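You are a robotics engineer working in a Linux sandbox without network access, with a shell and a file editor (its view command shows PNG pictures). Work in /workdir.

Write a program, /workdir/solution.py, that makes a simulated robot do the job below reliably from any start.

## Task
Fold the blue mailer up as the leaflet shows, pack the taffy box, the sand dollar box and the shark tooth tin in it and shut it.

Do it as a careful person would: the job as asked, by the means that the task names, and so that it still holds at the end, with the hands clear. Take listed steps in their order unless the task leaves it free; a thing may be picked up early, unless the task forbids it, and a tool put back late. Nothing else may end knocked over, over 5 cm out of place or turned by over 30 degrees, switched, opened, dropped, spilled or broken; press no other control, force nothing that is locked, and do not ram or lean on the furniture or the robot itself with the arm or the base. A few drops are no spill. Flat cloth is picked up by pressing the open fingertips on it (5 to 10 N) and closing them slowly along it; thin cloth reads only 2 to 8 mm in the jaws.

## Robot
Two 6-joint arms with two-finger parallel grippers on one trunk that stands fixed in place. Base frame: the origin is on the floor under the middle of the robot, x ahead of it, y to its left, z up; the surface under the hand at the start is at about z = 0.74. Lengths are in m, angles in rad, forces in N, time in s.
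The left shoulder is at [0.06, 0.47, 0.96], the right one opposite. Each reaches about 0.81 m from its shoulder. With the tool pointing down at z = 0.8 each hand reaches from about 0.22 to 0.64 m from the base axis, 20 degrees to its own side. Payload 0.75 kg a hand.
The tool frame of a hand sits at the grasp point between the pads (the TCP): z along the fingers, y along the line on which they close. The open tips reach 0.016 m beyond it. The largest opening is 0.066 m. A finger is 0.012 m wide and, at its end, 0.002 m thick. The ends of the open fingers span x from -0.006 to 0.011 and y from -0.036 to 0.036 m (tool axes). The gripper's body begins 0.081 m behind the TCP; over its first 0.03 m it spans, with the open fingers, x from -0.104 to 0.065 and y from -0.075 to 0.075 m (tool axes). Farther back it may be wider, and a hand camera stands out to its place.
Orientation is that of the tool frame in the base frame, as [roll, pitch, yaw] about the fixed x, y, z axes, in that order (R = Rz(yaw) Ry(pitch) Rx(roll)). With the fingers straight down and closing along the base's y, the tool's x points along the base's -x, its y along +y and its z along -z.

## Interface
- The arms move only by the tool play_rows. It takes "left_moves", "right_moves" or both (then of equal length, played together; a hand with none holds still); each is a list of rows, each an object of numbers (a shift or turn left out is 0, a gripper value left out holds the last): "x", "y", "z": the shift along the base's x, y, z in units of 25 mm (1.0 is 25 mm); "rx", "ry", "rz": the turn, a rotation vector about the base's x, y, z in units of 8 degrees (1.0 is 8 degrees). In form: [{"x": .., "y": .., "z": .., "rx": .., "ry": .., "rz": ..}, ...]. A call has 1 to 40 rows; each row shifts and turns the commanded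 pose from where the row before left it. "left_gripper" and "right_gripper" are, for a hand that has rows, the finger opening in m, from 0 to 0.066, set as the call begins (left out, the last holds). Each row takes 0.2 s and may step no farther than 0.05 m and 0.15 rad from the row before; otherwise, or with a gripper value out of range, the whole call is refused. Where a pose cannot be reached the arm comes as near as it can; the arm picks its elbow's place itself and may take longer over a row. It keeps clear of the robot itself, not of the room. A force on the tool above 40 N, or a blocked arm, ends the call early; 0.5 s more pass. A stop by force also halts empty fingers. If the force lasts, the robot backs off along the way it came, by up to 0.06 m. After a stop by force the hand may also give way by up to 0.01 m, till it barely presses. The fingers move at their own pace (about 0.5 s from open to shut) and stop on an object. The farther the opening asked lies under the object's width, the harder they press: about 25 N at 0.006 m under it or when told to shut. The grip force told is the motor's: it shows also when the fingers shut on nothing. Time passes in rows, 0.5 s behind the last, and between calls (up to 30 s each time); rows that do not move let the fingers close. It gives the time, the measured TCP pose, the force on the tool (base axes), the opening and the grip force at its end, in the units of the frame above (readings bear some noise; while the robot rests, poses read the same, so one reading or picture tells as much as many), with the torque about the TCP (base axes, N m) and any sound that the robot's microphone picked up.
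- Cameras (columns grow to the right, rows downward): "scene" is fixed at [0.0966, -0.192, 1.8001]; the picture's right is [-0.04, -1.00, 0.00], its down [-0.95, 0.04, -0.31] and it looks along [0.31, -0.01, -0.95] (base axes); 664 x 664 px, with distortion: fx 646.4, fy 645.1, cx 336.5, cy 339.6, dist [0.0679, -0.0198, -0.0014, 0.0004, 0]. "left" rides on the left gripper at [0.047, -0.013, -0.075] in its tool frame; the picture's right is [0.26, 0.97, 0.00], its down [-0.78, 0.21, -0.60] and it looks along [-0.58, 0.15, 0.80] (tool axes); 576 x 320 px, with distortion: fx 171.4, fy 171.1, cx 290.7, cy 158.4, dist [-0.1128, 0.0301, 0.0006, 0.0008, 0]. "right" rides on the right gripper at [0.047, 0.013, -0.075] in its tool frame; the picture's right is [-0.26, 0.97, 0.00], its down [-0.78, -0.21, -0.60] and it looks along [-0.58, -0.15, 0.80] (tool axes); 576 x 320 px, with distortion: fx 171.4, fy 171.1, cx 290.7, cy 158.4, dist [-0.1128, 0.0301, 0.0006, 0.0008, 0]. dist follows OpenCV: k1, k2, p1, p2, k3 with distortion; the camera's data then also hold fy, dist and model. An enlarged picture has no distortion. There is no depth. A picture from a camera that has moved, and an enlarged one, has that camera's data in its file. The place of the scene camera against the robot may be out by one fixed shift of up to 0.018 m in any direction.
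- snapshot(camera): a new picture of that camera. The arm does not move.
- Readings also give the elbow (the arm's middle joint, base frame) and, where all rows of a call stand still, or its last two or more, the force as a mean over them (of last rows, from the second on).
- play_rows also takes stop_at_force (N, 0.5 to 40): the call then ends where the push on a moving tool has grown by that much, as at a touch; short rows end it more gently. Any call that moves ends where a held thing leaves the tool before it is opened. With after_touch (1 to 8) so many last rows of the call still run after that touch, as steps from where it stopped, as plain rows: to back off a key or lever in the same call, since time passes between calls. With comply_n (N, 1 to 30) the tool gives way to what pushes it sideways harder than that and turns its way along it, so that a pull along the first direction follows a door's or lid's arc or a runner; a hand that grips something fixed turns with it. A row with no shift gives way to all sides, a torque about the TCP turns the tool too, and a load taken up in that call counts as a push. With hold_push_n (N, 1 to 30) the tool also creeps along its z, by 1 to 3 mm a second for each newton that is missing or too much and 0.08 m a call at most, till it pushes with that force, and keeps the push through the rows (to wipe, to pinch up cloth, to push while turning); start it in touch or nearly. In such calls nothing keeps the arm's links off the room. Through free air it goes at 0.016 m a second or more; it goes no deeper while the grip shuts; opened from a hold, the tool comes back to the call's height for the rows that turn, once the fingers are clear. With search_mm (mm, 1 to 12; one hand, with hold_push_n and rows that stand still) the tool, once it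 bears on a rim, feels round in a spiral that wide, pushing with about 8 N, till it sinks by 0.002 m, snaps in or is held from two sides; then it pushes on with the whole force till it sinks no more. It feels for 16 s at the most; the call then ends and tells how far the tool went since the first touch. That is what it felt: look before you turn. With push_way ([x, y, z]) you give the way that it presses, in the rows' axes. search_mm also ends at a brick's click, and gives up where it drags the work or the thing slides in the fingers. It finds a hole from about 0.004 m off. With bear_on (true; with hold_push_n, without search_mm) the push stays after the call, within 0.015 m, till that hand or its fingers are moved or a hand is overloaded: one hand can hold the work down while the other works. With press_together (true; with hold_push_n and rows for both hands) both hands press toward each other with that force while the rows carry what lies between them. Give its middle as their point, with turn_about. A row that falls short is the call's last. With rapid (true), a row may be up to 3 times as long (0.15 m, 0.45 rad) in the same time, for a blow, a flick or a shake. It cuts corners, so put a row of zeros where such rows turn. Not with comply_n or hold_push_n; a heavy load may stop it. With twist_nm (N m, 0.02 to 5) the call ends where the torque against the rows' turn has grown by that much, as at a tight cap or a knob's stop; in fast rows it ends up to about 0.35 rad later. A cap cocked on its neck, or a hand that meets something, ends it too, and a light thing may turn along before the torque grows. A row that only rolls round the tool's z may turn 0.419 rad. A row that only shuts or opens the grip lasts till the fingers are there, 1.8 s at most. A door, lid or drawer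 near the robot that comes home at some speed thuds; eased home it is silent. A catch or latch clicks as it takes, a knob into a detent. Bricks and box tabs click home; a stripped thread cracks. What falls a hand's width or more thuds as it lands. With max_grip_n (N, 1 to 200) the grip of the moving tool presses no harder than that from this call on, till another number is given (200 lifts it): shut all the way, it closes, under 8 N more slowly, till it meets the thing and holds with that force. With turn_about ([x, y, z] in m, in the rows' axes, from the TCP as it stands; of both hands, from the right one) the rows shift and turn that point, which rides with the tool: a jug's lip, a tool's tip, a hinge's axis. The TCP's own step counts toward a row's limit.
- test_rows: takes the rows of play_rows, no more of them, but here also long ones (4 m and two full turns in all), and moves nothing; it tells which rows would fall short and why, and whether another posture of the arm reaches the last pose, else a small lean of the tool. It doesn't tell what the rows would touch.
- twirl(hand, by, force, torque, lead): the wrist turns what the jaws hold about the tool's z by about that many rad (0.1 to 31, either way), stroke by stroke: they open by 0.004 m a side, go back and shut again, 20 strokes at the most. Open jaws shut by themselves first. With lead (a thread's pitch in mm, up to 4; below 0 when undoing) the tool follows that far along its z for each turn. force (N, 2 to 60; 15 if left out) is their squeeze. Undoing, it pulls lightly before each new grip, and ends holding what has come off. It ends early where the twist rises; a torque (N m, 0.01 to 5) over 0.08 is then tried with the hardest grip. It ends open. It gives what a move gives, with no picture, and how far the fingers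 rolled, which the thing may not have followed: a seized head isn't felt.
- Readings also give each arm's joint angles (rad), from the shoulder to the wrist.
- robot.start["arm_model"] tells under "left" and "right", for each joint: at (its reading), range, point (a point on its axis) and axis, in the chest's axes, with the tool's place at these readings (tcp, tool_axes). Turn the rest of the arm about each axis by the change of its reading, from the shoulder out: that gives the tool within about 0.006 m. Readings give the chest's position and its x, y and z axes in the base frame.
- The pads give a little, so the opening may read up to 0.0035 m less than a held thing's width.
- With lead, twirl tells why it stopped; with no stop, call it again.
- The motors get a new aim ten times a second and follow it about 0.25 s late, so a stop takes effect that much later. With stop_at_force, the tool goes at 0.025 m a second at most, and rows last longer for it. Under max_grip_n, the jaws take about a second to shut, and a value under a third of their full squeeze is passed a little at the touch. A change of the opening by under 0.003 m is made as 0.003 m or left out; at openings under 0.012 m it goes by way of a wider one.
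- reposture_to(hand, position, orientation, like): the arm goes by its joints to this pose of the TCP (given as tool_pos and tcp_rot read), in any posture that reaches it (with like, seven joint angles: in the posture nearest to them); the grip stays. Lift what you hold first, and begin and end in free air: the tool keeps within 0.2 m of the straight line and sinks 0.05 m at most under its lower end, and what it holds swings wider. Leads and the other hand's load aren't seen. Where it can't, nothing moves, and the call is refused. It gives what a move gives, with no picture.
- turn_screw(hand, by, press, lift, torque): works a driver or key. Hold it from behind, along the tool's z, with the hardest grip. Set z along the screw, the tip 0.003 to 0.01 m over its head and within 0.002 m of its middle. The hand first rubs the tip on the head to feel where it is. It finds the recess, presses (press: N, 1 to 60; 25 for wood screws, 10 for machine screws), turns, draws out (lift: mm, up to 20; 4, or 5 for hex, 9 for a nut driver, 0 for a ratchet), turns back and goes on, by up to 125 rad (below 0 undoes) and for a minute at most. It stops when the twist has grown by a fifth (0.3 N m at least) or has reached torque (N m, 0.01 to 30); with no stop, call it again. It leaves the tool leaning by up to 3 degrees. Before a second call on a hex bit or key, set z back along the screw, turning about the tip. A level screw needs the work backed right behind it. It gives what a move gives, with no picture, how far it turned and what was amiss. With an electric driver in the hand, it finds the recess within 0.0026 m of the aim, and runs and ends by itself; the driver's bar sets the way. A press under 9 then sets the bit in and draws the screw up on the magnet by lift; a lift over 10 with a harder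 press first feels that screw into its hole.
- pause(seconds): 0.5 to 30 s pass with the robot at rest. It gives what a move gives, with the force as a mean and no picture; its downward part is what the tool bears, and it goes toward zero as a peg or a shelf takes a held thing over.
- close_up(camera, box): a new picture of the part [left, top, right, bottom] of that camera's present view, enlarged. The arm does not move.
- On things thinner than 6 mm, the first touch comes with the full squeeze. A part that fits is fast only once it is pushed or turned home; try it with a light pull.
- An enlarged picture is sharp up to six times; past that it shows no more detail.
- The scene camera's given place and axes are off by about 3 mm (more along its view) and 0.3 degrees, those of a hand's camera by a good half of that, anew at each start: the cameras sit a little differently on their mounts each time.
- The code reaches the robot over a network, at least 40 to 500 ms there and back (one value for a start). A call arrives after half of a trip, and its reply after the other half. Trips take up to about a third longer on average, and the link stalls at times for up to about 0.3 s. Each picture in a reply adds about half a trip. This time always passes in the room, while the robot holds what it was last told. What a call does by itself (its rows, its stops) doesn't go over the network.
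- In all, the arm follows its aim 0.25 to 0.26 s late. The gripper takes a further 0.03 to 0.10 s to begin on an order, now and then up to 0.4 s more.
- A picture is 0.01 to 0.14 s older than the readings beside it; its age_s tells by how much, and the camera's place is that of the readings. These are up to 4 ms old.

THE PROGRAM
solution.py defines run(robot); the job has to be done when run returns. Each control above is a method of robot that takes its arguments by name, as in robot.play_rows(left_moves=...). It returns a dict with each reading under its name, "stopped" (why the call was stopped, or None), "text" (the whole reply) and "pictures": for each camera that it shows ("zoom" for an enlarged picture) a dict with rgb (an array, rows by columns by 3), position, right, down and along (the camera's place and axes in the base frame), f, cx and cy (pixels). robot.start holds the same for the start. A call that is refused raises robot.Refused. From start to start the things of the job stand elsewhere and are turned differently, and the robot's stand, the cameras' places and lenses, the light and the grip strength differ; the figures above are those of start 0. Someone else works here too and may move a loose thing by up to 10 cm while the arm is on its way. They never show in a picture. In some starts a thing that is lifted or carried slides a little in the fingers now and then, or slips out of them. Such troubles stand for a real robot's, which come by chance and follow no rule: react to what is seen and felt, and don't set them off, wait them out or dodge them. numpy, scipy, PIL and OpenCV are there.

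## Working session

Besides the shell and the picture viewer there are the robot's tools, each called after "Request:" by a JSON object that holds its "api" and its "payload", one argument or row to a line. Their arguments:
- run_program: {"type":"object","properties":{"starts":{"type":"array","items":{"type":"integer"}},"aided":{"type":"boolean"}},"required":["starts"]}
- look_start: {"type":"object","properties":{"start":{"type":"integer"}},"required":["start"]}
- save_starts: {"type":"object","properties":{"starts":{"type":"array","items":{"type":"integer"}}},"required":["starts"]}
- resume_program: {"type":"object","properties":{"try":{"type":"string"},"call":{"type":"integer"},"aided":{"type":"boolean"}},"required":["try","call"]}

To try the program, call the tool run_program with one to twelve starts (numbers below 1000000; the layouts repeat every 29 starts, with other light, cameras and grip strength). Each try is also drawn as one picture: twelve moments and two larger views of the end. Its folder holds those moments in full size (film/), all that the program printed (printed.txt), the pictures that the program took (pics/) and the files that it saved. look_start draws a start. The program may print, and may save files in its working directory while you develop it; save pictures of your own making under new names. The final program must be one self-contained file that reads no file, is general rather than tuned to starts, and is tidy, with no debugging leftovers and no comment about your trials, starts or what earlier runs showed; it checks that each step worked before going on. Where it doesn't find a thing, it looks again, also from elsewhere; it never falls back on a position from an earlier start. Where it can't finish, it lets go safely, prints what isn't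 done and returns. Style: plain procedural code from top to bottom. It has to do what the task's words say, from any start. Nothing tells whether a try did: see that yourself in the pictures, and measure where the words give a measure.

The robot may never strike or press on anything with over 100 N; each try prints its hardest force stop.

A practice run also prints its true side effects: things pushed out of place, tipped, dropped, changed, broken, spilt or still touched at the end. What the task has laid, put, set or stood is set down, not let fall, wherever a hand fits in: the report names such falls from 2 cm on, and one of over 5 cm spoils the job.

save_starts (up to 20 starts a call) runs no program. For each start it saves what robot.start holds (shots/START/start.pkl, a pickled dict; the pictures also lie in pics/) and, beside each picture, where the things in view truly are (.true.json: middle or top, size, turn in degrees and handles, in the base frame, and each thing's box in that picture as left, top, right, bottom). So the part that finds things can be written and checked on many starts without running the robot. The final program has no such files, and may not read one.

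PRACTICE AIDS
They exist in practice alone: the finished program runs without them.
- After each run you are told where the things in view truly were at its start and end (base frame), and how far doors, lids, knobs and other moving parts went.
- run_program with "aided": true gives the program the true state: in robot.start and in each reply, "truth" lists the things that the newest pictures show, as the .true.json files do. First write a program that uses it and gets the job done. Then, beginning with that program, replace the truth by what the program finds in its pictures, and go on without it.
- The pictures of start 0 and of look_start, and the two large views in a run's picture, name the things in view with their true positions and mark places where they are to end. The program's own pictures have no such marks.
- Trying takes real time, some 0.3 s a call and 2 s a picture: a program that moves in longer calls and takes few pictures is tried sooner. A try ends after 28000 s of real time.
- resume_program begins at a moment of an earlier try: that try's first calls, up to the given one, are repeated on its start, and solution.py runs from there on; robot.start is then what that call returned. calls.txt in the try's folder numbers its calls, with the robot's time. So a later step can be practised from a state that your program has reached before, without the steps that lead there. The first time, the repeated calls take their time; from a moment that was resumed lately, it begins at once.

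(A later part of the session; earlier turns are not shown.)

```bash
cd /workdir && cat items.py fold.py
```

```text
def strain(hand, p, R):
    """How ill a pose suits the arm; over 1 it is out of bounds."""
    q = inverse(hand, p, R)
    wrist = p - 0.2 * R[:, 2]
    return max(np.linalg.norm(wrist - shoulder(hand)) / 0.588, abs(q[3]) / 2.2, abs(q[5]) / 2.85, q[4] / 2.1,
               1.25 - q[4], 0.22 / max(np.linalg.norm(wrist[:2] - shoulder(hand)[:2]), 0.01), 0.21 / max(wrist[0], 0.01))


def grasp_pose(place, R, height=0.0):
    return place + (height + 0.006) * UP - R @ SHUT_TIP / 1000, R


def choose_grasp(hand, place, yaws, tilts):
    """Of the axes that can reach an item, those that are upright and keep the hand on its near side; or None."""
    corners = np.array([(0, 75, -85), (0, -75, -85), (65, 0, -80), (-104, 0, -95)]) / 1000
    best = (np.inf, None)
    for yaw, tilt in grid(yaws, tilts):
        R = about("z", yaw) @ about("y", -tilt) @ DOWN
        if max(strain(hand, *grasp_pose(place, R, height)) for height in (0, 0.07)) < 1:
            cost = abs(tilt) + 4 * abs(inverse(hand, *grasp_pose(place, R))[5]) \
                + 600 * max(0, place[0] + (corners @ R[0]).max() - 0.54)
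            best = min(best, (cost, R, tilt), key=lambda grasp: grasp[0])
    return best[1:]


def locate(name):
    for leans in ((-14, 10, 30), (-25, 0, 20, 42)):
        if S["items"].get(name) is None:
            views = [coloured(view) for view in survey(leans)]
            S["items"][name] = find_item(name, views, REGION)
    if S["items"][name] is None:
        raise Upset(name + " is not on the table")
    return S["items"][name]


def hand_for(place):
    return "left" if place[1] > 0 else "right"


def look_closely(name, hand):
    """Look at an item from just above it; true if it still lies where it was taken to lie."""
    place, yaw = S["items"][name]
    wait(0.5)
    view = hand_view(hand)
    keep(name[:4], [view])  #dev
    found = S["items"][name] = find_item(name, [coloured(view)], square(place, 0.12, 0.006))
    log(' ', name, 'seen', found and ((found[0] - place) * 1e3).round(), itemoff(name))  #dev
    return found is not None and np.linalg.norm(found[0] - place) < 0.025


def pull_nearer(name, hand):
    """Press on an item that lies too far off to be grasped, and slide it toward the shoulder."""
    way = unit((shoulder(hand) - S["items"][name][0]) * (1, 1, 0))
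    R = chisel(np.degrees(np.arctan2(-way[1], -way[0])), 50, -SIDE[hand])
    pose = lambda d, height, force=0: (*grasp_pose(S["items"][name][0] + d * way, R, THICK - 0.005 + height),
                                       force * (0.5 * way * (d > 0) - UP))
    glide({hand: pose(0, 0.06)}, grip={hand: 0})
    if look_closely(name, hand):
        move({hand: [pose(0, 0.008)]})
        trim(hand)
        move({hand: [pose(0, 0), pose(0, 0, 6), pose(0.01, 0, 6), pose(0.08, 0, 6), pose(0.08, 0.003)]}, step=0.008)
        S["items"][name] = S["items"][name][0] + 0.07 * way, S["items"][name][1]
        log('  pulled', itemoff(name))  #dev
    rise(hand)


def in_fingers(name, hand):
    return -0.006 < S["reply"][hand + "_grip_width"] - ITEMS[name][1] < 0.004


def check_held(name, hand):
    if not in_fingers(name, hand):
        raise Upset(name + " is not in the fingers")


def pick(name, tilts):
    """Take an item off the table; tilts gives, for a hand, the leans of the tool that will do."""
    for _ in range(6):
        place, yaw = locate(name)
        hand = hand_for(place)
        yaws = yaw + np.arange(0, 360, {TAFFY: 180, SAND: 90, TIN: 15}[name])
        R, *tilt = choose_grasp(hand, place, yaws, tilts(hand))
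        if R is None:
            pull_nearer(name, hand)
            continue
        glide({hand: grasp_pose(place, R, 0.07)}, grip={hand: OPEN})
        if not look_closely(name, hand):
            continue
        place, now = S["items"].pop(name)
        period = 180 if name == TAFFY else 90
        twist = (now - yaw + period / 2) % period - period / 2
        if abs(twist) > 20:
            S["items"][name] = place, now
            continue
        R = about("z", twist) @ R
        move({hand: [grasp_pose(place, R, 0.022)]})
        trim(hand)
        move({hand: [grasp_pose(place, R)]}, step=0.008)
        move({hand: [grasp_pose(place, R)] * 6}, grip={hand: 0}, max_grip_n=9)
        show('gripped', hand)  #dev
        check_held(name, hand)
        S["held"] = name, hand, place, R
        move({hand: [grasp_pose(place, R, 0.028)]}, step=0.012)
        check_held(name, hand)
        return hand, tilt[0]
    raise Upset(name + " can't be grasped")


def obstruction(name, places):
    """How far an item at these places reaches into the room that the folding takes."""
    half = ITEMS[name].max() / 2
    in_lane = np.minimum(0.4 - np.abs(places[..., 1]), 0.09 - np.abs(places[..., 0] - 0.375))
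    return half + np.maximum(in_lane, 0.3 - np.linalg.norm(places - WORK, axis=-1))


def parking_place(name, hand):
    """A bare spot of the table on that hand's side, out of the way of the folding."""
    half, s = ITEMS[name].max() / 2, SIDE[hand]
    places = np.c_[REGION, np.full(len(REGION), TABLE)]
    places = places[(s * places[:, 1] > 0.15) & (np.linalg.norm(places - shoulder(hand), axis=1) < 0.62)]
    spots = places[:, None] + np.r_[ring(half + 0.02, 0), ring(half / 2, 0)]
    bare = np.max([lookup(view["wood"], project(view, spots)) for view in S["views"]], 0)
    for other, place in S["were"].items():
        bare = np.maximum(bare, np.linalg.norm(spots - place, axis=2) < ITEMS[other].max() / 2 + 0.025)
    cost = 4 * (1 - bare.mean(1)) + 10 * np.maximum(0, obstruction(name, places)) \
        + np.linalg.norm(places[:, :2] - (0.37, 0.42 * s), axis=1)
    for other, found in S["items"].items():
        if found is not None and other != name:
            cost += 30 * np.maximum(0, half + ITEMS[other].max() / 2 + 0.045 - np.linalg.norm(places - found[0], axis=1))
    return places[cost.argmin()]


def put_down(name, hand, place, R):
    glide({hand: grasp_pose(place, R, 0.03)})
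    check_held(name, hand)
    move({hand: [grasp_pose(place, R, 0.01)]})
    trim(hand)
    move({hand: [(*grasp_pose(place, R), -UP)]}, step=0.004)
    S["held"] = None
    move({hand: [grasp_pose(place, R)] * 2}, grip={hand: OPEN}, max_grip_n=200)
    move({hand: [grasp_pose(place, R, 0.07)]})
    S["items"][name] = place, yaw_of(about("z", -90) @ R[:, [1, 0, 2]])


def park(name):
    """Set an item aside, if it lies where the folding needs the room."""
    if obstruction(name, locate(name)[0]) < -0.03:
        return True
    hand, tilt = pick(name, lambda hand: range(-35, 36, 5))
    place = parking_place(name, hand)
    yaws = {TAFFY: (0, 180), SAND: (0, 90, 180, 270), TIN: range(0, 360, 30)}[name]
    put_down(name, hand, place, choose_grasp(hand, place, yaws, [tilt])[0])
    parked = look_closely(name, hand)
    glide({hand: lookout(hand)})
    return parked


def seen_inside(name, pictures):
    spots = S["box"][0] + grid(around(0, 0.056, 0.004), around(0, 0.028, 0.004), [0]) @ S["box"][1].T
    marks = item_marks(name, 0.003 + THICK * (name != TAFFY))[:1]
    score, place, _ = best_place([coloured(view) for view in pictures], marks, spots[:, :2], [0])
    log(' ', name, 'inside %.2f' % score, local(place).round(), truthof(name))  #dev
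    return score > 0.5


def pack(name):
    """Lay the taffy box on the mailer's floor, the two small things side by side on it."""
    if name not in S["items"] and seen_inside(name, look()):
        return True
    u, base = {TAFFY: (0, 3), SAND: (-29, 19), TIN: (29, 19)}[name]
    far = lambda hand: np.linalg.norm((at((u, 0, 0), DOWN)[0] - shoulder(hand))[:2]) - 0.572
    hand, tilt = pick(name, lambda hand: [-np.clip(300 * far(hand), 0, 15)])
    s = -SIDE[hand]
    R = about("z", 90 - 90 * s) @ about("y", -tilt) @ DOWN
    glide({hand: at((215 * s, -50, 38), R)})
    glance()
    move({hand: [at(point, R) for point in ((205 * s, -50, 83), (u, -50, 80), (u, -20, 71), (u, -8, base + 26))]}, step=0.02)
    check_held(name, hand)
    trim(hand)
    move({hand: [at((u, -3, base + 10), R), at((u, -2, base + 7), R)]}, step=0.005)
    show('down', hand)  #dev
    S["held"], opening = None, min(OPEN, S["reply"][hand + "_grip_width"] + 0.007)
    move({hand: [at((u, -2, base + 8), R)] * 3}, grip={hand: opening}, max_grip_n=200)
    move({hand: [at(point, R) for point in ((u, -3, base + 20), (u, -15, 66), (u, -50, 80), (150 * s, -50, 95))]}, step=0.015)
    withdraw()
    return seen_inside(name, look())


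def slide_blank(goal):
    """Press on two flat spots of the blank and slide it toward a pose."""
    centre, M = S["box"]
    spin = rotvec(goal[1] @ M.T)
    spots = [(0, -85, 3), (0, 100, 3), (0, 170, 3)] \
        + [(s * u, v, 3) for s in (-1, 1) for u, v in ((120, 0), (105, -80), (105, 80), (60, 150))]
    flat = lambda v: abs(v) < 50 or S["angles"].get("back" if v > 0 else "front", 0) < 20
    spots = np.array([spot for spot in spots if flat(spot[1])]) / 1000
    paths = {}
    for hand, s in SIDE.items():
        spot = spots[np.linalg.norm(spots @ (rot(spin / 2) @ M).T - (0, 0.13 * s, 0), axis=1).argmin()]
        R = aim(heading(-70 * s, 65), -UP)
        track = np.array([centre + t * (goal[0] - centre) + rot(t * spin) @ M @ spot for t in np.linspace(0, 1, 9)])
        paths[hand] = [(p - R @ (0.008, 0, 0.015), R, 4 * way / max(np.linalg.norm(way), 0.001) - 8 * UP)
                       for p, way in zip(track, np.gradient(track, axis=0))]
    glide({hand: raised(path[0], 0.06) for hand, path in paths.items()}, grip={hand: 0 for hand in SIDE})
    move({hand: [raised(path[0], 0.008)] for hand, path in paths.items()})
    trim(*SIDE)
    move({hand: [(*path[0][:2], -force * UP) for force in (0, 4, 8)] for hand, path in paths.items()})
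    slip = {hand: (where(hand)[0] - path[0][0]) * (1, 1, 0) for hand, path in paths.items()}
    move({hand: [(p + slip[hand], R, push) for p, R, push in path] for hand, path in paths.items()}, step=0.012)
    S["box"] = goal
    for hand in SIDE: show('slid', hand)  #dev
    for _ in range(3):
        miss = {hand: (path[-1][0] + slip[hand] - where(hand)[0]) * (1, 1, 0) for hand, path in paths.items()}
        if max(map(np.linalg.norm, miss.values())) < 0.004:
            break
        now = {hand: S["arm"][hand]["goal"] for hand in SIDE}
        move({hand: [(p + miss[hand], R, push)] for hand, (p, R, push) in now.items()}, step=0.006)
    move({hand: [raised(where(hand), 0.003), raised(where(hand), 0.06)] for hand in SIDE})


def lay_out():
    """Turn the blank so that its front points at one arm and its lid at the other; returns these two."""
    side = 1 if abs(yaw_of(S["box"][1])) > 135 else -1
    goal = np.array([0.39, 0.04 * side, TABLE]), about("z", 90 + 90 * side)
    slack = 1.6 if S["angles"] else 1
    for _ in range(8):
        turn = yaw_of(goal[1] @ S["box"][1].T)
        log('  to turn %.0f' % turn, ((goal[0] - S['box'][0]) * 1e3).round())  #dev
        if abs(turn) < 5 * slack and np.linalg.norm(S["box"][0] - goal[0]) < 0.013 * slack:
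            return ("left", "right")[::side]
        if abs(turn) > 50:
            slide_blank((np.array([0.36, 0.03, TABLE]), about("z", 50 * np.sign(turn)) @ S["box"][1]))
        else:
            slide_blank((goal[0], about("z", np.clip(0.2 * turn, -5, 5)) @ goal[1]))
        look()
    raise Upset("the blank doesn't slide")


def pry(hand, hinge, out, radius, side, force, lift, degrees, bow=0):
    """Raise a flat flap by the friction of a fingertip on its edge, till its crease keeps some of the bend."""
    o = np.array([*out, 0.0])
    R, tip = chisel(np.degrees(np.arctan2(-o[1], -o[0])), 80, side), rear_tip(side, OPEN)
    edge = np.array([*hinge, 0]) + radius * o
    glide({hand: at(edge + 6 * o + 50 * UP, R, tip)}, grip={hand: OPEN})
    glance()
    move({hand: [at(edge + 6 * o + 7 * UP, R, tip)]})
    trim(hand)
    move({hand: [at(edge + 5 * o, R, tip, -k * UP) for k in (1, 4, 1.5)]
          + [at(edge, R, tip, -2 * UP - 7 * k * o) for k in (0.3, 0.7, 1)]}, step=0.004)
    show('edge', hand, tip)  #dev
    move({hand: [on_flap(hinge, out, degrees * t, radius - bow * t * t, R, tip, min(1, 0.3 + 2 * t) * lift,
                         min(force, 8 + 16 * t)) for t in (0, 0.12, 0.25, 0.4, 0.55, 0.7, 0.85, 1)]}, step=0.012)
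    show('pried', hand, tip)  #dev
    wait(1.5)
    top = tip_at(hand, tip)
    move({hand: [at(top, R, tip), at(top + 15 * o, R, tip), at(edge + 14 * o + 25 * UP, R, tip)]})
    show('let go', hand, tip)  #dev


def slip_under(hand, hinge, out, radius, side, depth):
    """Bring the rear fingertip under the raised edge of a flap."""
    o = np.array([*out, 0.0])
    R, tip = chisel(np.degrees(np.arctan2(-o[1], -o[0])), 45, side), rear_tip(side, 0.036)
    edge = np.array([*hinge, 2.5]) + radius * o
    glide({hand: at(edge + 14 * o + 18 * UP, R, tip)}, grip={hand: 0.036})
    move({hand: [at(edge + 9 * o + 4 * UP, R, tip)]})
    trim(hand)
    move({hand: [at(edge + 5 * o, R, tip), at(edge - 4 * o, R, tip), at(edge - depth * o + UP, R, tip, -2 * o)]}, step=0.004)
    show('under', hand, tip)  #dev
    return tip


def fold_front():
    """Fold the front wall far over, so that it springs back to upright."""
    front, back = lay_out()
    s = SIDE[front]
    hinge, out = (22 * s, -51.5), (0, -1)
    hold(back, (22 * s, 32, 3), chisel(-90, 50, s))
    if S["angles"].get("front", 0) < 12:
        pry(front, hinge, out, 58, -s, 13, 4.5, 35)
    tip = slip_under(front, hinge, out, 58, -s, 8)
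    R = chisel(90, 50, -s)
    move({front: [on_flap(hinge, out, b, 51, R, tip, 4, np.interp(b, (0, 60, 100, 130), (5, 0, 0, 1.2)),
                          np.interp(b, (0, 50), (5, 1.5))) for b in range(15, 140, 10)]
          + [on_flap(hinge, out, 143, 51, R, tip, 8, 2), on_flap(hinge, out, 146, 51, R, tip, 11, 3)]}, step=0.012)
    show('over', front, tip)  #dev
    wait(9)
    show('held', front, tip)  #dev
    move({front: [on_flap(hinge, out, b, 51, R, tip) for b in (125, 105, 85, 65)] + [at((22 * s, -95, 75), R, tip)]}, step=0.02)
    show('back', front, tip)  #dev
    rise(back, 0.1, 0.05)
    rise(front)
    look({"front": 86, "left front ear": -15, "right front ear": -15})
    return S["angles"]["front"] > 74


def fold_back():
    """Raise the back wall by the lid, then fold it far over; the holding hand leans out of the lid's way."""
    front, back = lay_out()
    s = SIDE[front]
    hinge, out = (0, 51.5), (0, 1)
    lean = lambda elevation: chisel(-90, elevation, s)
    hold(front, (0, -15, 3), chisel(90, 82, -s), 0.09)
    move({front: [at((0, -15, 3), chisel(90, e, -s), push=-17 * UP) for e in (74, 66, 58, 50)]})
    S["angles"]["front"] = 55
    show('leant', front)  #dev
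    if S["angles"].get("back", 0) < 18:
        pry(back, hinge, out, 208.8, s, 9, 1.25, 27, 3)
        tip = slip_under(back, hinge, out, 208.8, s, 12)
        move({back: [on_flap(hinge, out, b, r, lean(e), tip, 1.8, 2) for b, r, e in
                     ((5, 193, 45), (12, 185, 40), (20, 180, 38), (35, 180, 38), (50, 180, 48), (65, 180, 60), (78, 180, 64))]})
        show('up', back, tip)  #dev
        wait(1)
        move({back: [on_flap(hinge, out, b, r, lean(e), tip) for b, r, e in ((60, 185, 55), (46, 195, 46), (44, 235, 44))]})
        show('off', back, tip)  #dev
    glide({back: at((0, 270, 70), lean(28))}, grip={back: 0})
    glance({"back": max(27, S["angles"].get("back", 0)), "lid": S["angles"].get("lid", 9)})
    if S["angles"]["back"] < 18:
        raise Upset("the back wall has stayed flat")
    move({back: [at((0, 170, 50), lean(25))]})
    move({back: [on_flap(hinge, out, b, r, lean(25), force=f) for b, r, f in
                 ((42, 125, 2), (55, 115, 3), (68, 100, 3), (76, 54, 5), (92, 52, 7))]}, step=0.02)
    show('up', back)  #dev
    move({back: [on_flap(hinge, out, b, 52, lean(e), force=f, inward=f / 8) for b, e, f in
                 ((105, 27, 7), (118, 30, 10), (130, 35, 12), (140, 40, 15), (146, 42, 16))]}, step=0.012)
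    show('over', back)  #dev
    wait(8)
    show('held', back)  #dev
    move({back: [on_flap(hinge, out, b, 50, lean(27), force=f) for b, f in ((130, 6), (110, 2), (90, 0), (70, 0))]
          + [at((0, 170, 45), lean(25)), at((0, 250, 60), lean(25))]}, step=0.02)
    move({front: [at((0, -15, 3), chisel(90, e, -s), push=-8 * UP) for e in (60, 70, 82)]})
    show('upright', front)  #dev
    rise(front, 0.09)
    glide({back: lookout(back)})
    look({"back": 84, "lid": -25, "front": 71, "left back ear": -19, "right back ear": -19})
    return S["angles"]["back"] > 72


def carry(hand, goal):
    """Take the mailer by its front wall and slide it to a pose."""
    side, wall = -SIDE[hand], S["angles"]["front"]
    R, point = chisel(90, min(wall, 84), side), arc((-30 * side, -51.5), (0, -1), 38, wall)
    glide({hand: raised(at(point, R), 0.06)}, grip={hand: 0.03})
    glance()
    move({hand: [raised(at(point, R), 0.01)]})
    trim(hand)
    move({hand: [at(point, R)]})
    jaws(hand, 0, 12)
    show('gripped', hand)  #dev
    centre, M = S["box"]
    spin, path = rotvec(goal[1] @ M.T), []
    for t in np.linspace(0, 1, 9):
        bow = np.sin(np.pi * t) * abs(spin[2]) * np.array([-0.016, 0.025, 0])
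        S["box"] = centre + t * (goal[0] - centre) + bow, rot(t * spin) @ M
        path.append(raised(at(point, R), 0.001))
    move({hand: path + [at(point, R)]}, step=0.02, turn=0.09)
    show('carried', hand)  #dev
    jaws(hand, 0.03)
    move({hand: [raised(at(point, R), 0.1)]})
    glide({hand: lookout(hand)})
    look()


def face_robot():
    """Bring the mailer to where each hand has a side of it, with the lid away from the robot."""
    for _ in range(4):
        turn = yaw_of(about("z", 90) @ S["box"][1])
        if abs(turn) < 6 and np.linalg.norm(S["box"][0] - WORK) < 0.02:
            return True
        withdraw()
        carry("right" if turn > 0 else "left", (WORK, about("z", -90)))
    raise Upset("the mailer doesn't slide")


def on_ear(s, end, wall, degrees, R, force, height=14):
    a = np.radians(degrees)
    along, across = np.array([s * np.cos(a), 0, np.sin(a)]), np.array([-s * np.sin(a), 0, np.cos(a)])
    Q = about("x", end * wall)
    point = np.array([0, end * 51.5, 1.5]) + Q @ (np.array([s * 84.8, end * height, 0]) + 36 * along - 2.5 * across)
    return at(point, R, push=force * Q @ across)


def fold_ears(hand):
    """Fold the two ears of a side far in; the hands stay at the mailer."""
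    s = -SIDE[hand]
    azimuth = 90 + 90 * s
    glide({hand: at((170 * s, 0, 90), chisel(azimuth, 45, s))}, grip={hand: 0})
    hold(OTHER[hand], (35 * s, -3, 3), about("x", 6) @ chisel(azimuth + 180, 62, s))
    glance()
    for end in (-1, 1):
        lean = lambda b: about("x", 14 - 3 * end) @ chisel(azimuth - s * end * np.interp(b, (60, 150), (0, 15)), 46, s)
        move({hand: [at((160 * s, 0, 35), lean(0)), at((160 * s, end * 95, 22), lean(0)), on_ear(s, end, 80, -58, lean(0), 0)]})
        trim(hand)
        move({hand: [on_ear(s, end, 80, b, lean(b), np.interp(b, (-5, 15), (0, 2.5)), np.interp(b, (55, 95, 146), (12, 19, 10)))
                     for b in (-30, -5, 15, 35, 55, 75, 95, 115, 132, 146)]}, step=0.012)
        show('ear', hand)  #dev
        wait(2)
        move({hand: [on_ear(s, end, 80, b, lean(b), 0, 10) for b in (130, 105, 80, 60)]}, step=0.02)
        show('back', hand)  #dev
    move({hand: [at((160 * s, 20, 70), lean(0))]})
    right_walls(hand)
    rise(OTHER[hand], 0.1)
    withdraw()
    ears = [hand + " front ear", hand + " back ear"]
    look({**dict.fromkeys(ears, 88), "front": 87, "back": 86, "lid": -21})
    return min(S["angles"][ear] for ear in ears) > 65


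def right_walls(hand):
    """Push the front and the back wall upright again, while the other hand holds the mailer."""
    s = -SIDE[hand]
    R = about("x", 15) @ chisel(90 + 90 * s, 44, s)
    move({hand: [at((145 * s, -60, 40), R), at((110 * s, -88, 32), R), at((72 * s, -85, 30), R)]})
    move({hand: [at((72 * s, -66, 30), R), at((72 * s, -58, 30), R, push=(0, 2, 0))]}, step=0.008)
    show('front', hand)  #dev
    Q = about("x", 8) @ chisel(90 + 100 * s, 35, s)
    move({hand: [at((74 * s, -75, 30), R), at((140 * s, -75, 45), R), at((160 * s, 30, 100), Q), at((155 * s, 135, 110), Q),
                 at((104 * s, 135, 110), Q)]})
    move({hand: [at((104 * s, 64, 110), Q)]}, step=0.015)
    show('back', hand)  #dev
    move({hand: [at((104 * s, 105, 110), Q), at((165 * s, 105, 110), Q), at((180 * s, 20, 90), Q)]})
    show('done', hand)  #dev


def on_inner(s, roll, radius, R, tip, force):
    """Way point with the fingertip on a side's inner wall, which is rolled that far over the ears."""
    top, a = np.radians(min(roll, 90)), np.radians(roll)
    along, across = np.array([-s * np.sin(a), 0, np.cos(a)]), np.array([-s * np.cos(a), 0, -np.sin(a)])
    hinge = np.array([s * (88.3 - 6.8 * np.sin(top)), 0, 59.5 + 6.8 * np.cos(top)])
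    return at(hinge + radius * along - 2 * across, R, tip, force * across)


def fold_side(hand):
    """Raise a side's outer wall, roll its inner wall over the ears and press the tab into its slot."""
    s, other = -SIDE[hand], OTHER[hand]
    lean = lambda elevation: about("x", np.interp(elevation, (45, 66), (0, 16))) @ chisel(90 + 90 * s, elevation, s)
    hinge, out = (88.3 * s, -22), (s, 0)
    hold(other, (-12 * s, -5, 3), about("x", 6) @ chisel(270 + 90 * s, 66, s))
    pry(hand, (146.3 * s, -22), out, 62.5, s, 9, 2.9, 44, 0.5)
    tip = slip_under(hand, hinge, out, 120.5, s, 12)
    move({hand: [on_flap(hinge, out, b, r, lean(e), tip, 2) for b, r, e in
                 ((8, 106, 45), (20, 102, 42), (35, 100, 40), (50, 100, 40), (65, 100, 45), (80, 100, 50), (98, 100, 55))]},
         step=0.02)
    show('up', hand, tip)  #dev
    move({hand: [on_flap(hinge, out, b, r, lean(e), tip) for b, r, e in
                 ((80, 106, 50), (60, 108, 45), (45, 112, 42), (38, 140, 42))]})
    tip = rear_tip(-s, 0.048)
    move({hand: [at((205 * s, 0, 70), lean(50), tip), at((170 * s, 0, 62), lean(50), tip)]}, grip={hand: 0.048})
    show('off', hand, tip)  #dev
    glance({hand + " outer wall": 39, hand + " inner wall": 15})
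    if S["angles"][hand + " outer wall"] < 20:
        raise Upset("the side wall has stayed flat")
    trim(hand)
    move({hand: [on_flap((88.3 * s, 0), out, b, r, lean(50), tip, 2) for b, r in ((45, 90), (60, 84), (75, 80), (85, 80))]})
    show('o85', hand, tip)  #dev
    move({hand: [on_inner(s, roll, r, lean(e), tip, 7) for roll, r, e in
                 ((30, 15, 50), (55, 15, 55), (80, 15, 60), (102, 16, 66))]}, step=0.01, turn=0.06)
    show('roll102', hand, tip)  #dev
    rise(other, 0.05, 0.1)
    move({hand: [on_inner(s, roll, r, lean(e), tip, f) for roll, r, e, f in
                 ((108, 26, 78, 5), (114, 38, 90, 4), (122, 43, 90, 3), (130, 48, 90, 3))]}, step=0.01, turn=0.06)
    show('roll130', hand, tip)  #dev
    move({hand: [at((u * s, 0, w), lean(90), push=-2 * UP) for u, w in
                 ((70, 27), (76, 25), (82, 22), (85, 20), (85, 18), (85, 18))]}, grip={hand: 0}, max_grip_n=24)
    show('pinch', hand)  #dev
    seated = seat_tab(hand, lean(90))
    withdraw()
    S["angles"].update({hand + part: 90 for part in (" front ear", " back ear", " wall top", " inner wall")}, front=89, back=89)
    look({hand + " outer wall": 90})
    return seated and S["angles"][hand + " outer wall"] > 80


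def seat_tab(hand, R):
    """Squeeze the rolled wall, then draw the eased fingers down it till the tab clicks into its slot."""
    s = -SIDE[hand]
    S["heard"].clear()
    for _ in range(3):
        jaws(hand, 0)
        show('hard', hand)  #dev
        move({hand: [at((85 * s, 0, 17), R, push=-k * UP) for k in (6, 12, 17)]}, step=0.005)
        move({hand: [at((85 * s, 0, 16), R, push=-17 * UP)] * 8}, grip={hand: 0.0052})
        show('eased', hand)  #dev
        move({hand: [at((85 * s, 0, 14), R)]})
        jaws(hand, 0.024)
        if any("click" in line for line in S["heard"]):
            break
        move({hand: [at((85 * s, 0, 17), R)]})
    move({hand: [at((85 * s, 0, 100), R)]}, grip={hand: 0.04})
    show('off', hand)  #dev
    return any("click" in line for line in S["heard"])
```

```bash
cd /workdir && cat lid.py main.py dry.py B V L; cat geo.py
```

```text
LID_HINGE = np.array([0, 52.5, 59.5])


def spoke(degrees):
    """Direction in the mailer's frame, counted from backward over upward to forward."""
    return np.array([0, np.cos(np.radians(degrees)), np.sin(np.radians(degrees))])


def lid_angle():
    return S["angles"]["back"] + S["angles"]["lid"]


def hold_floor(hand):
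    s = SIDE[hand]
    hold(hand, (20 * s, -8, 3), about("x", 8) @ chisel(90 - 90 * s, 70, s), 0.085)


def crease_tuck(hand):
    """Pinch the tuck flap from the side and roll it over."""
    s = -SIDE[hand]

    def pose(u, tilt, tuck, force=0):
        lid = lid_angle() + tilt
        point = LID_HINGE + 99.6 * spoke(lid) + 22 * spoke(lid + tuck) + [u * s, 0, 0]
        return at(point, aim((-s, 0, 0), spoke(lid + tuck)), push=-force * spoke(lid + 90))

    hold_floor(OTHER[hand])
    glide({hand: pose(150, 0, S["angles"].get("tuck", 0))}, grip={hand: 0.05})
    glance({"lid": S["angles"]["lid"], "tuck": S["angles"].get("tuck", 0)})
    tuck = S["angles"]["tuck"]
    move({hand: [pose(80, 0, tuck)]})
    trim(hand)
    move({hand: [pose(59, 0, tuck)]}, step=0.01)
    jaws(hand, 0)
    show('pinched', hand)  #dev
    move({hand: [pose(59, min(b / 4, 4), b, min(b / 8, 2)) for b in np.linspace(tuck, 120, 13)]})
    show('rolled', hand)  #dev
    wait(2)
    move({hand: [pose(59, 2, b) for b in range(110, 59, -10)]})
    jaws(hand, 0.02)
    move({hand: [pose(150, 2, 60)]})
    show('off', hand)  #dev
    rise(OTHER[hand], 0.11)
    withdraw()
    look({"lid": -22, "tuck": 60})
    return S["angles"]["tuck"] > 40


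def fold_wing(hand):
    """Push a wing of the lid far over, from behind."""
    s = -SIDE[hand]
    u = np.array([s, 0, 0])

    def pose(wing, force, tilt, d=33):
        w, normal = np.radians(wing), spoke(lid_angle() + tilt + 90)
        along, across = np.cos(w) * u + np.sin(w) * normal, np.cos(w) * normal - np.sin(w) * u
        R = about("x", 10) @ chisel(90 + 90 * s + s * np.interp(wing, (0, 90, 165), (15, 0, -20)), 28, s)
        point = LID_HINGE + 77 * u + 39 * spoke(lid_angle() + tilt) + d * along - (2 + 4 * abs(np.cos(w))) * across
        return at(point, R, push=force * across)

    hold_floor(OTHER[hand])
    glide({hand: pose(-20, 0, -10, 100)}, grip={hand: 0})
    move({hand: [pose(-25, 0, 0, 40)]})
    trim(hand)
    move({hand: [pose(*a) for a in ((0, 1, 0), (18, 5, 10), (40, 5, 9), (65, 5, 6), (90, 5, 1), (110, 5, -5), (130, 5, -12),
                                    (150, 6, -18), (160, 5, -20))]}, step=0.008)
    show('wing', hand)  #dev
    wait(3)
    move({hand: [pose(*a) for a in ((145, 3, -15), (120, 1, -8), (95, 0, -3), (70, 0, 0), (50, 0, 0, 70))]}, step=0.02)
    show('off', hand)  #dev
    rise(OTHER[hand], 0.11)
    withdraw()
    look({"lid": -25, hand + " wing": 96})
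    return S["angles"][hand + " wing"] > 80


def hold_wall(hand):
    """Press on a side wall with one fingertip; the other lies against its outer face."""
    s = -SIDE[hand]
    R, tip = about("x", 8) @ chisel(90 + 90 * s, 45, s), (3, s * 4.5, 15.5)
    pose = lambda u, w, force=0: at((u * s, 0, w), R, tip, (-0.08 * force * s, 0, -force))
    glide({hand: pose(125, 110)}, grip={hand: 0.009})
    glance()
    move({hand: [pose(98, 66)]})
    trim(hand)
    move({hand: [pose(90, 64), pose(82, 64)] + [pose(82, 61, force) for force in (0, 3, 7, 12, 18)]}, step=0.004)
    show('holding', hand, tip)  #dev


def push_lid(hand, end):
    """Push the lid over to that angle, keep it there a while and follow it back."""
    s, start = -SIDE[hand], lid_angle()
    lean = lambda b: about("x", np.interp(b, (60, 150), (-25, 5))) @ chisel(90 + 90 * s, np.interp(b, (60, 150), (32, 72)), s)
    pose = lambda b, force: at(LID_HINGE + np.interp(b, (60, 130), (92, 85)) * spoke(b)
                               - np.interp(b, (60, 130), (12, 3)) * spoke(b + 90), lean(b), push=force * spoke(b + 90))
    p, R, _ = pose(start - 10, 0)
    glide({hand: (p - np.interp(start, (60, 130), (0.1, 0.03)) * R[:, 2], R)}, grip={hand: 0})
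    move({hand: [(p, R)]})
    move({hand: [pose(b, np.interp(b, (175, 183), (3, 8))) for b in np.linspace(start, end, 12)]}, step=0.012)
    show('lid', hand)  #dev
    wait(5)
    move({hand: [pose(b, 0) for b in np.linspace(160, max(100, start - 15), 5)]}, step=0.02)
    show('up', hand)  #dev
    rise(hand, 0.03, np.interp(start, (60, 130), (0.1, 0.03)))


def tuck_in(hand):
    """Bend the tuck flap in with the lower finger, and lower it behind the front wall."""
    s, lid, tuck = SIDE[hand], lid_angle(), S["angles"]["tuck"]
    R, tip = chisel(90 - 12 * s, 68, -s), rear_tip(-s, 0.057)

    def pose(lid, tuck, force=0, drag=0):
        along, across = spoke(lid + tuck), spoke(lid + tuck + 90)
        point = LID_HINGE + (25 * s, 0, 0) + 99.6 * spoke(lid) + 37 * along - 2 * across
        return at(point, R, tip, force * across - drag * along)

    glide({hand: pose(lid - 16, tuck)}, grip={hand: 0.057})
    move({hand: [pose(lid - 6, tuck)]})
    trim(hand)
    for a in ((lid + 2, tuck, 0.5), (135, 76, 3, 1), (138, 90, 5, 1), (141, 103, 6.5), (143, 116, 7.5), (150, 116, 7, -1),
              (157, 114, 6, -2)):
        move({hand: [pose(*a)]}, step=0.012)
        show('tuck%d/%d' % a[:2], hand, tip)  #dev
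    move({hand: [pose(158, 104), at((25 * s, -62, 72), R, tip), at((25 * s, -70, 120), R, tip)]}, step=0.012)
    show('off', hand, tip)  #dev


def shut():
    """Shut the lid once with its tuck flap outside, which sets its crease; then tuck the flap in and press it home."""
    hold_wall("right")
    if lid_angle() < 125:
        push_lid("left", 175)
        glance({"lid": 51, "tuck": 56})
    if lid_angle() > 115 and S["angles"]["tuck"] < 85:
        tuck_in("left")
        look({"lid": 66, "tuck": 102})
    if lid_angle() > 140 and S["angles"]["tuck"] > 80:
        push_lid("left", 184)
    rise("right", 0.05, 0.05)
    withdraw()
    wait(10)
    look({"lid": 91, "tuck": 89})
    return lid_angle() > 174 and S["angles"]["tuck"] > 76


def let_go():
    """Take the hands off whatever they touch and out of the way; a held item goes back to where it lay."""
    held, S["held"] = S["held"], None
    for hand in SIDE:
        rest_here(hand, S["arm"][hand]["command"])
        if held and held[1] == hand and in_fingers(*held[:2]):
            rise(hand, max(0.01, TABLE + 0.1 - where(hand)[0][2]))
            put_down(*held)
        elif where(hand)[0][2] < TABLE + 0.2:
            jaws(hand, min(OPEN, S["reply"][hand + "_grip_width"] + 0.008))
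            rise(hand, 0.07, 0.02)
    withdraw()


def insist(what, *steps):
    """Do the steps till the last one tells that they have worked."""
    if skip(): return  #dev
    upset = False
    for _ in range(5):
        log('STEP', what)  #dev
        try:
            if upset:
                let_go()
                look({name: S["angles"][name] for name in loose_hinges()})
            upset = False
            if [step() for step in steps][-1]:
                ckpt(what)  #dev
                return
            log('NOT DONE', what)  #dev
        except Upset as trouble:
            log('UPSET', what, trouble)  #dev
            print(what + ":", trouble)
            upset = True
    raise GiveUp(what)


def find_all():
    S["views"] = [coloured(view) for view in find_blank()]
    for name in ITEMS:
        S["items"][name] = find_item(name, S["views"], REGION)
        log(' ', name, itemoff(name))  #dev
    S["were"] = {name: locate(name)[0] for name in ITEMS}
    return True


def run(robot):
    resume(robot)  #dev
    try:
        insist("finding the things", find_all)
        for name in sorted(ITEMS, key=lambda name: S["were"][name][0]):
            insist("setting the " + name + " aside", lambda: park(name))
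        insist("laying the blank out", withdraw, look, lay_out)
        insist("folding the front wall", fold_front)
        insist("folding the back wall", fold_back)
        for hand in ("right", "left"):
            insist("folding the " + hand + " ears", face_robot, lambda: fold_ears(hand))
        for hand in SIDE:
            insist("folding the " + hand + " side", face_robot, lambda: fold_side(hand))
        insist("creasing the tuck flap", face_robot, lambda: crease_tuck("left"))
        for hand in SIDE:
            insist("folding the " + hand + " wing", face_robot, lambda: fold_wing(hand))
        for name in ITEMS:
            insist("packing the " + name, face_robot, lambda: pack(name))
        insist("shutting the lid", face_robot, shut)
    except (GiveUp, robot.Refused) as trouble:
        log('GIVE UP', trouble)  #dev
        print("Not done:", trouble)
        let_go()
# dry run of solution.py on an ideal robot: reports joint limits, reach, hand-to-hand gaps.  usage: python3 dry.py layout
import sys,os,pickle,glob,json,traceback,numpy as np
os.makedirs('/tmp/dry',exist_ok=True); src=open('/workdir/solution.py').read(); geo=open('/workdir/geo.py').read(); os.chdir('/tmp/dry'); open('log.txt','w').close()
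G={'DRY':1}; exec(src,G); H=dict(G); exec(geo,H); S=G['S']; SIDE=G['SIDE']
from scipy.spatial.transform import Rotation
lay=int(sys.argv[1]); start=pickle.load(open(f'/workdir/shots/{lay}/start.pkl','rb')); T={}
for f in glob.glob(f'/workdir/shots/{lay}/pics/*.true.json'):
    d=json.load(open(f)); d=d if isinstance(d,list) else d.get('things',d)
    for x in d: T[x['name']]=x
STOP=sys.argv[2] if len(sys.argv)>2 else None
class Fake:
    Refused=RuntimeError
    def __init__(s): s.start=start; s.t=0; s.n=0; s.q=None; s.looks=0
    def init(s):
        s.cmd={h:S['arm'][h]['command'] for h in SIDE}; s.q={h:S['arm'][h]['q'].copy() for h in SIDE}; s.base={k:v for k,v in start.items() if k!='pictures'}; s.w={h:.066 for h in SIDE}
    def reply(s):
        r=dict(s.base,stopped=None,text='heard: click' if any(f.name=='seat_tab' for f in traceback.extract_stack()) else '')
        for h,sg in SIDE.items():
            p,R=G['forward'](h,s.q[h]); q=s.q[h].copy(); q[[0,3,5]]*=-sg
            r[h+'_tool_pos']=p; r[h+'_tcp_rot']=Rotation.from_matrix(R).as_euler('xyz'); r[h+'_joint angles']=np.insert(q,2,0); r[h+'_grip_width']=s.w[h]
        return r
    def check(s,bad,hs,free):
        for h in hs:
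            q=s.q[h]; p,R=s.cmd[h]; d=np.linalg.norm(p-.2*R[:,2]-G['shoulder'](h))
            for i in range(6):
                if not [-3.05,-1.81,0.035,-3.05,-1.83,-3.05][i]+.1<q[i]<[3.05,1.22,3.10,3.05,2.19,3.05][i]-.1: bad[h[0]+' q%d'%(i+1)]=int(np.degrees(q[i]))
            if abs(q[4])<.2: bad[h[0]+' q5~0']=int(np.degrees(q[4]))
            if d>.592: bad[h[0]+' reach']=round(d,3)
            w=p-.2*R[:,2]
            if w[0]<.21 and abs(w[1])<.3: bad[h[0]+' wristx']=round(w[0],3)
        P={h:G['true_pose'](h,s.q[h]+G['lag'](h,s.q[h],np.zeros(6))) for h in SIDE}; sh={h:H['placed'](H['hand_shape'](h,s.w[h]),*P[h]) for h in P}
        if np.linalg.norm(P['left'][0]-P['right'][0])<.3:
            g=H['gap'](*sh.values())
            if g[0]*1e3<bad.get('gap',(8,))[0]: bad['gap']=(int(g[0]*1e3),g[1])
        for h in hs:
            X=np.concatenate([x for n,(x,e) in sh[h].items() if n[0]!='f'])
            if X[:,2].min()<.748: bad[h[0]+' low']=int((X[:,2].min()-.74)*1e3)
            if 'box' in S and (free or S['angles']):
                g=H['gap']({k:v for k,v in sh[h].items() if free or k[0]!='f'},s.shape())
                if g[0]*1e3<bad.get(h[0]+' box',(6 if free else 0,))[0]: bad[h[0]+' box']=(int(g[0]*1e3),g[1])
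    def shape(s):
        key=(str(S['angles']),S['box'][0].tobytes(),S['box'][1].tobytes())
        if getattr(s,'key',0)!=key: s.key=key; s.sh=H['box_shape']({G['MINE'][k]:v for k,v in S['angles'].items()},S['box'])
        return s.sh
    def play_rows(s,**k):
        st=[f for f in traceback.extract_stack() if f.name not in('<module>','play_rows','g','order','move','<lambda>','insist','<listcomp>')]; free=st[-1].name in('glide','rise')
        hs=[h for h in SIDE if h+'_moves' in k]; bad={}; n=len(k[hs[0]+'_moves']); s.t+=.2*n+.9; s.n+=1
        for h in hs:
            s.w[h]=k.get(h+'_gripper',s.w[h])
            if k.get('max_grip_n')==9: s.w[h]=.048
        for i in range(n):
            for h in hs:
                r=k[h+'_moves'][i]; p,R=s.cmd[h]; s.cmd[h]=p+.025*np.array([r.get(a,0) for a in 'xyz']),G['rot'](np.radians(8)*np.array([r.get('r'+a,0) for a in 'xyz']))@R
                s.q[h]=G['inverse'](h,*s.cmd[h],near=s.q[h])
            if i%2==0 or i==n-1: s.check(bad,hs,free and (i>1 or st[-1].name=='glide'))
        for h in hs: s.q[h]=s.q[h]+G['lag'](h,s.q[h],np.zeros(6))
        if bad: print(s.n,' '.join(f.name+':'+str(f.lineno) for f in st[-3:]),bad)
        return s.reply()
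    def reposture_to(s,hand,position,orientation,like):
        if s.q is None: s.init()
        s.cmd[hand]=np.array(position),Rotation.from_euler('xyz',orientation).as_matrix(); s.q[hand]=G['inverse'](hand,*s.cmd[hand]); s.t+=3; return s.reply()
    def pause(s,seconds): s.t+=seconds+.3; return s.reply()
F=Fake()
def look(expected=None): S['angles'].update(expected or {}); F.t+=3; F.looks+=1; return []
def find_all():
    G['withdraw'](); m=T['blue mailer']; S['box']=np.array([*m['centre'][:2],.74]),G['about']('z',m['yaw']); S['gauge']=0
    D={'taffy box':(.5,.25),'sand dollar box':(.5,-.3),'shark tooth tin':(.4,-.33)}
    for n in G['ITEMS']: t=T.get(n,{'centre':D[n]}); S['items'][n]=np.array([*t['centre'][:2],.74]),t.get('yaw',0)
    S['were']={n:S['items'][n][0] for n in G['ITEMS']}; S['views']=[dict(S['scene'],wood=np.ones((664,664)))]; return True
ins=G['insist']
def insist(what,*a):
    if STOP and STOP in what: raise SystemExit
    print('--',what,'t=%.0f'%F.t); ins(what,*a)
pp=G['parking_place']
def parking_place(*a): p=pp(*a); print('   park',a,p.round(3)); return p
G.update(seen_inside=lambda *a:True,look=look,find_all=find_all,look_closely=lambda *a:True,give=lambda *a:np.zeros(6),insist=insist,parking_place=parking_place)
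G['run'](F); print('dry: calls',F.n,'looks',F.looks,'time %.0f'%F.t)
#!/bin/bash
cd /workdir; ./mk core.py dev.py see.py find.py act.py start.py items.py fold.py lid.py main.py tail.py "$@"
#!/bin/bash
cd /workdir; D=$(./L); cat $D/log.txt | tail -${3:-200}; grep -A12 Traceback $D/printed.txt | tail -8; ls $D/z*.png >/dev/null 2>&1 && python3 mont.py ${1:-3} ${2:-400} $D/z*.png
#!/bin/bash
ls -d /workdir/runs/* | sort -V | tail -${1:-1} | head -1
# offline geometry: hand hulls, clearance
from scipy.spatial import ConvexHull
def _box(x,y,z): return np.array([[a,b,c] for a in x for b in y for c in z],float)
def hand_parts(hand,w):
    o=w*500; P={}
    for s,n in ((1,'f+'),(-1,'f-')):
        P[n]=np.r_[_box((-2,9),(s*o,s*(o+1.5)),(16,)),_box((-18,24),(s*(o+3),s*(o+23)),(-33,)),_box((-28,30),(s*(o+6),s*(o+31)),(-62,-78))]
    P['rail']=_box((-30,30),(-75,75),(-81,-111))
    y=-13*SIDE[hand]; P['cam']=_box((30,65),(y-12,y+12),(-72,-105))
    P['dummy']=np.r_[_box((-104,-60),(-22,22),(-88,-125)),_box((-30,),(-22,22),(-110,-150))]
    P['wrist']=_box((-30,30),(-35,35),(-111,-235))
    return {k:v/1000 for k,v in P.items()}
def _dense(V):
    H=ConvexHull(V); E={tuple(sorted((s[i],s[(i+1)%3]))) for s in H.simplices for i in range(3)}
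    return np.concatenate([V[a]+np.linspace(0,1,max(2,int(np.linalg.norm(V[a]-V[b])/.006)))[:,None]*(V[b]-V[a]) for a,b in E]),H.equations
_C={}
def hand_shape(hand,w):
    k=(hand,round(w,3))
    if k not in _C: _C[k]={n:_dense(V) for n,V in hand_parts(hand,w).items()}
    return _C[k]
def placed(shape,p,R):
    return {n:(X@R.T+p,np.c_[E[:,:3]@R.T,E[:,3]-E[:,:3]@R.T@p]) for n,(X,E) in shape.items()}
def gap(A,B):
    best=(9,'')
    for a,(X,E) in A.items():
        for b,(Y,F) in B.items():
            if np.linalg.norm(X.mean(0)-Y.mean(0))>.3: continue
            d=min((X@F[:,:3].T+F[:,3]).max(1).min(),(Y@E[:,:3].T+E[:,3]).max(1).min())
            if d<best[0]: best=(d,a+'/'+b)
    return best
def panels(A):
    """convex panels (mailer frame, m) for hinge angles A (dev short names)"""
    out={}
    def add(n,T,poly): out[n]=np.array([T[0]@np.array([u,v,w])+T[1] for u,v in poly for w in (0,3)])/1000
    def turn(T,axis,pivot,deg):
        R=about(axis,deg); c=np.array(pivot,float); return T[0]@R,T[0]@(c-R@c)+T[1]
    I=(np.eye(3),np.zeros(3)); g=lambda k:A.get(k,0); rect=lambda a,b,c,d:[(a,c),(b,c),(b,d),(a,d)]
    add('base',I,rect(-88,88,-51.5,51.5))
    F=turn(I,'x',(0,-51.5,1.5),-g('F')); add('F',F,rect(-85,85,-109.5,-51.5))
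    B=turn(I,'x',(0,51.5,1.5),g('B')); add('B',B,rect(-85,85,51.5,109.5))
    L=turn(B,'x',(0,109.5,1.5),g('Lid')); add('Lid',L,rect(-77,77,109.5,209.1))
    K=turn(L,'x',(0,209.1,1.5),g('Tuck')); add('Tuck',K,[(-72,209),(72,209),(72,242),(55,260),(-55,260),(-72,242)])
    for s,n in ((1,'r'),(-1,'l')):
        m=lambda poly:[(s*u,v) for u,v in poly]
        ear=[(84.8,54.7),(128,54.7),(131.8,58.8),(131.8,91.2),(107,105.8),(84.8,107.3)]
        add(n+'BE',turn(B,'y',(s*84.8,0,1.5),-s*g(n+'BE')),m(ear)); add(n+'FE',turn(F,'y',(s*84.8,0,1.5),-s*g(n+'FE')),m([(u,-v) for u,v in ear]))
        add(n+'W',turn(L,'y',(s*77,0,1.5),-s*g(n+'W')),m([(77,112),(92.5,116.5),(109,131),(125.6,154.5),(125.6,185),(77,202.5)]))
        O=turn(I,'y',(s*88.3,0,1.5),-s*g(n+'O')); add(n+'O',O,m(rect(88.3,146.3,-53,53)))
        T=turn(O,'y',(s*146.3,0,1.5),-s*g(n+'T')); add(n+'T',T,m(rect(146.3,153.1,-49,49)))
        N=turn(T,'y',(s*153.1,0,1.5),-s*g(n+'I')); add(n+'I',N,m([(153.1,-49),(208.8,-45.5),(208.8,45.5),(153.1,49)]))
    return out
def box_shape(A,box): return placed({n:_dense(V) for n,V in panels(A).items()},*box)
def draw(shapes,centre,views=((0,0),(90,0),(0,90)),size=420,span=.6):
    ims=[]
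    for az,el in views:
        C=about('x',90-el).T@about('z',az).T@centre[1].T; im=np.full((size,size,3),255,np.uint8); Fs=[]
        for sh,col in shapes:
            for n,(X,E) in sh.items():
                Y=(X-centre[0])@C.T; Fs.append((Y[:,2].mean(),cv2.convexHull(np.int32(np.c_[Y[:,0],-Y[:,1]]*size/span+[size/2,size*(.5 if el>60 else .75)])),col))
        for _,H,col in sorted(Fs,key=lambda f:f[0]):
            o=im.copy(); cv2.fillPoly(o,[H],col); im=cv2.addWeighted(o,.5,im,.5,0); cv2.polylines(im,[H],True,(0,0,0),1)
        ims.append(im)
    return np.hstack(ims)
def judge(poses,A=None,skip=()):
    """poses {hand:(p,R,width)} -> text with joints and clearances (mm)"""
    sh={h:placed(hand_shape(h,v[2]),v[0],v[1]) for h,v in poses.items()}; t=[]
    for h,v in poses.items():
        q=inverse(h,v[0],v[1]); d=np.linalg.norm(v[0]-.2*v[1][:,2]-shoulder(h))
        X=np.concatenate([x for n,(x,e) in sh[h].items() if n[0]!='f'])
        s='%s q=%s reach %.3f low %.0f xmin %.0f'%(h[0],np.degrees(q).round().astype(int),d,(X[:,2].min()-.74)*1e3,X[:,0].min()*1e3)
        if A is not None:
            g=gap(sh[h],{k:x for k,x in box_shape(A,S['box']).items() if k not in skip and k!='base'}); s+=' box %.0f %s'%(g[0]*1e3,g[1])
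        t.append(s)
    if len(sh)==2: g=gap(*sh.values()); t.append('hands %.0f %s'%(g[0]*1e3,g[1]))
    return ' | '.join(t)
def picture(poses,A,**k):
    return draw([(placed(hand_shape(h,v[2]),v[0],v[1]),(80,80,255) if h=='left' else (80,200,80)) for h,v in poses.items()]+[(box_shape(A,S['box']),(220,150,60))],S['box'],**k)
```

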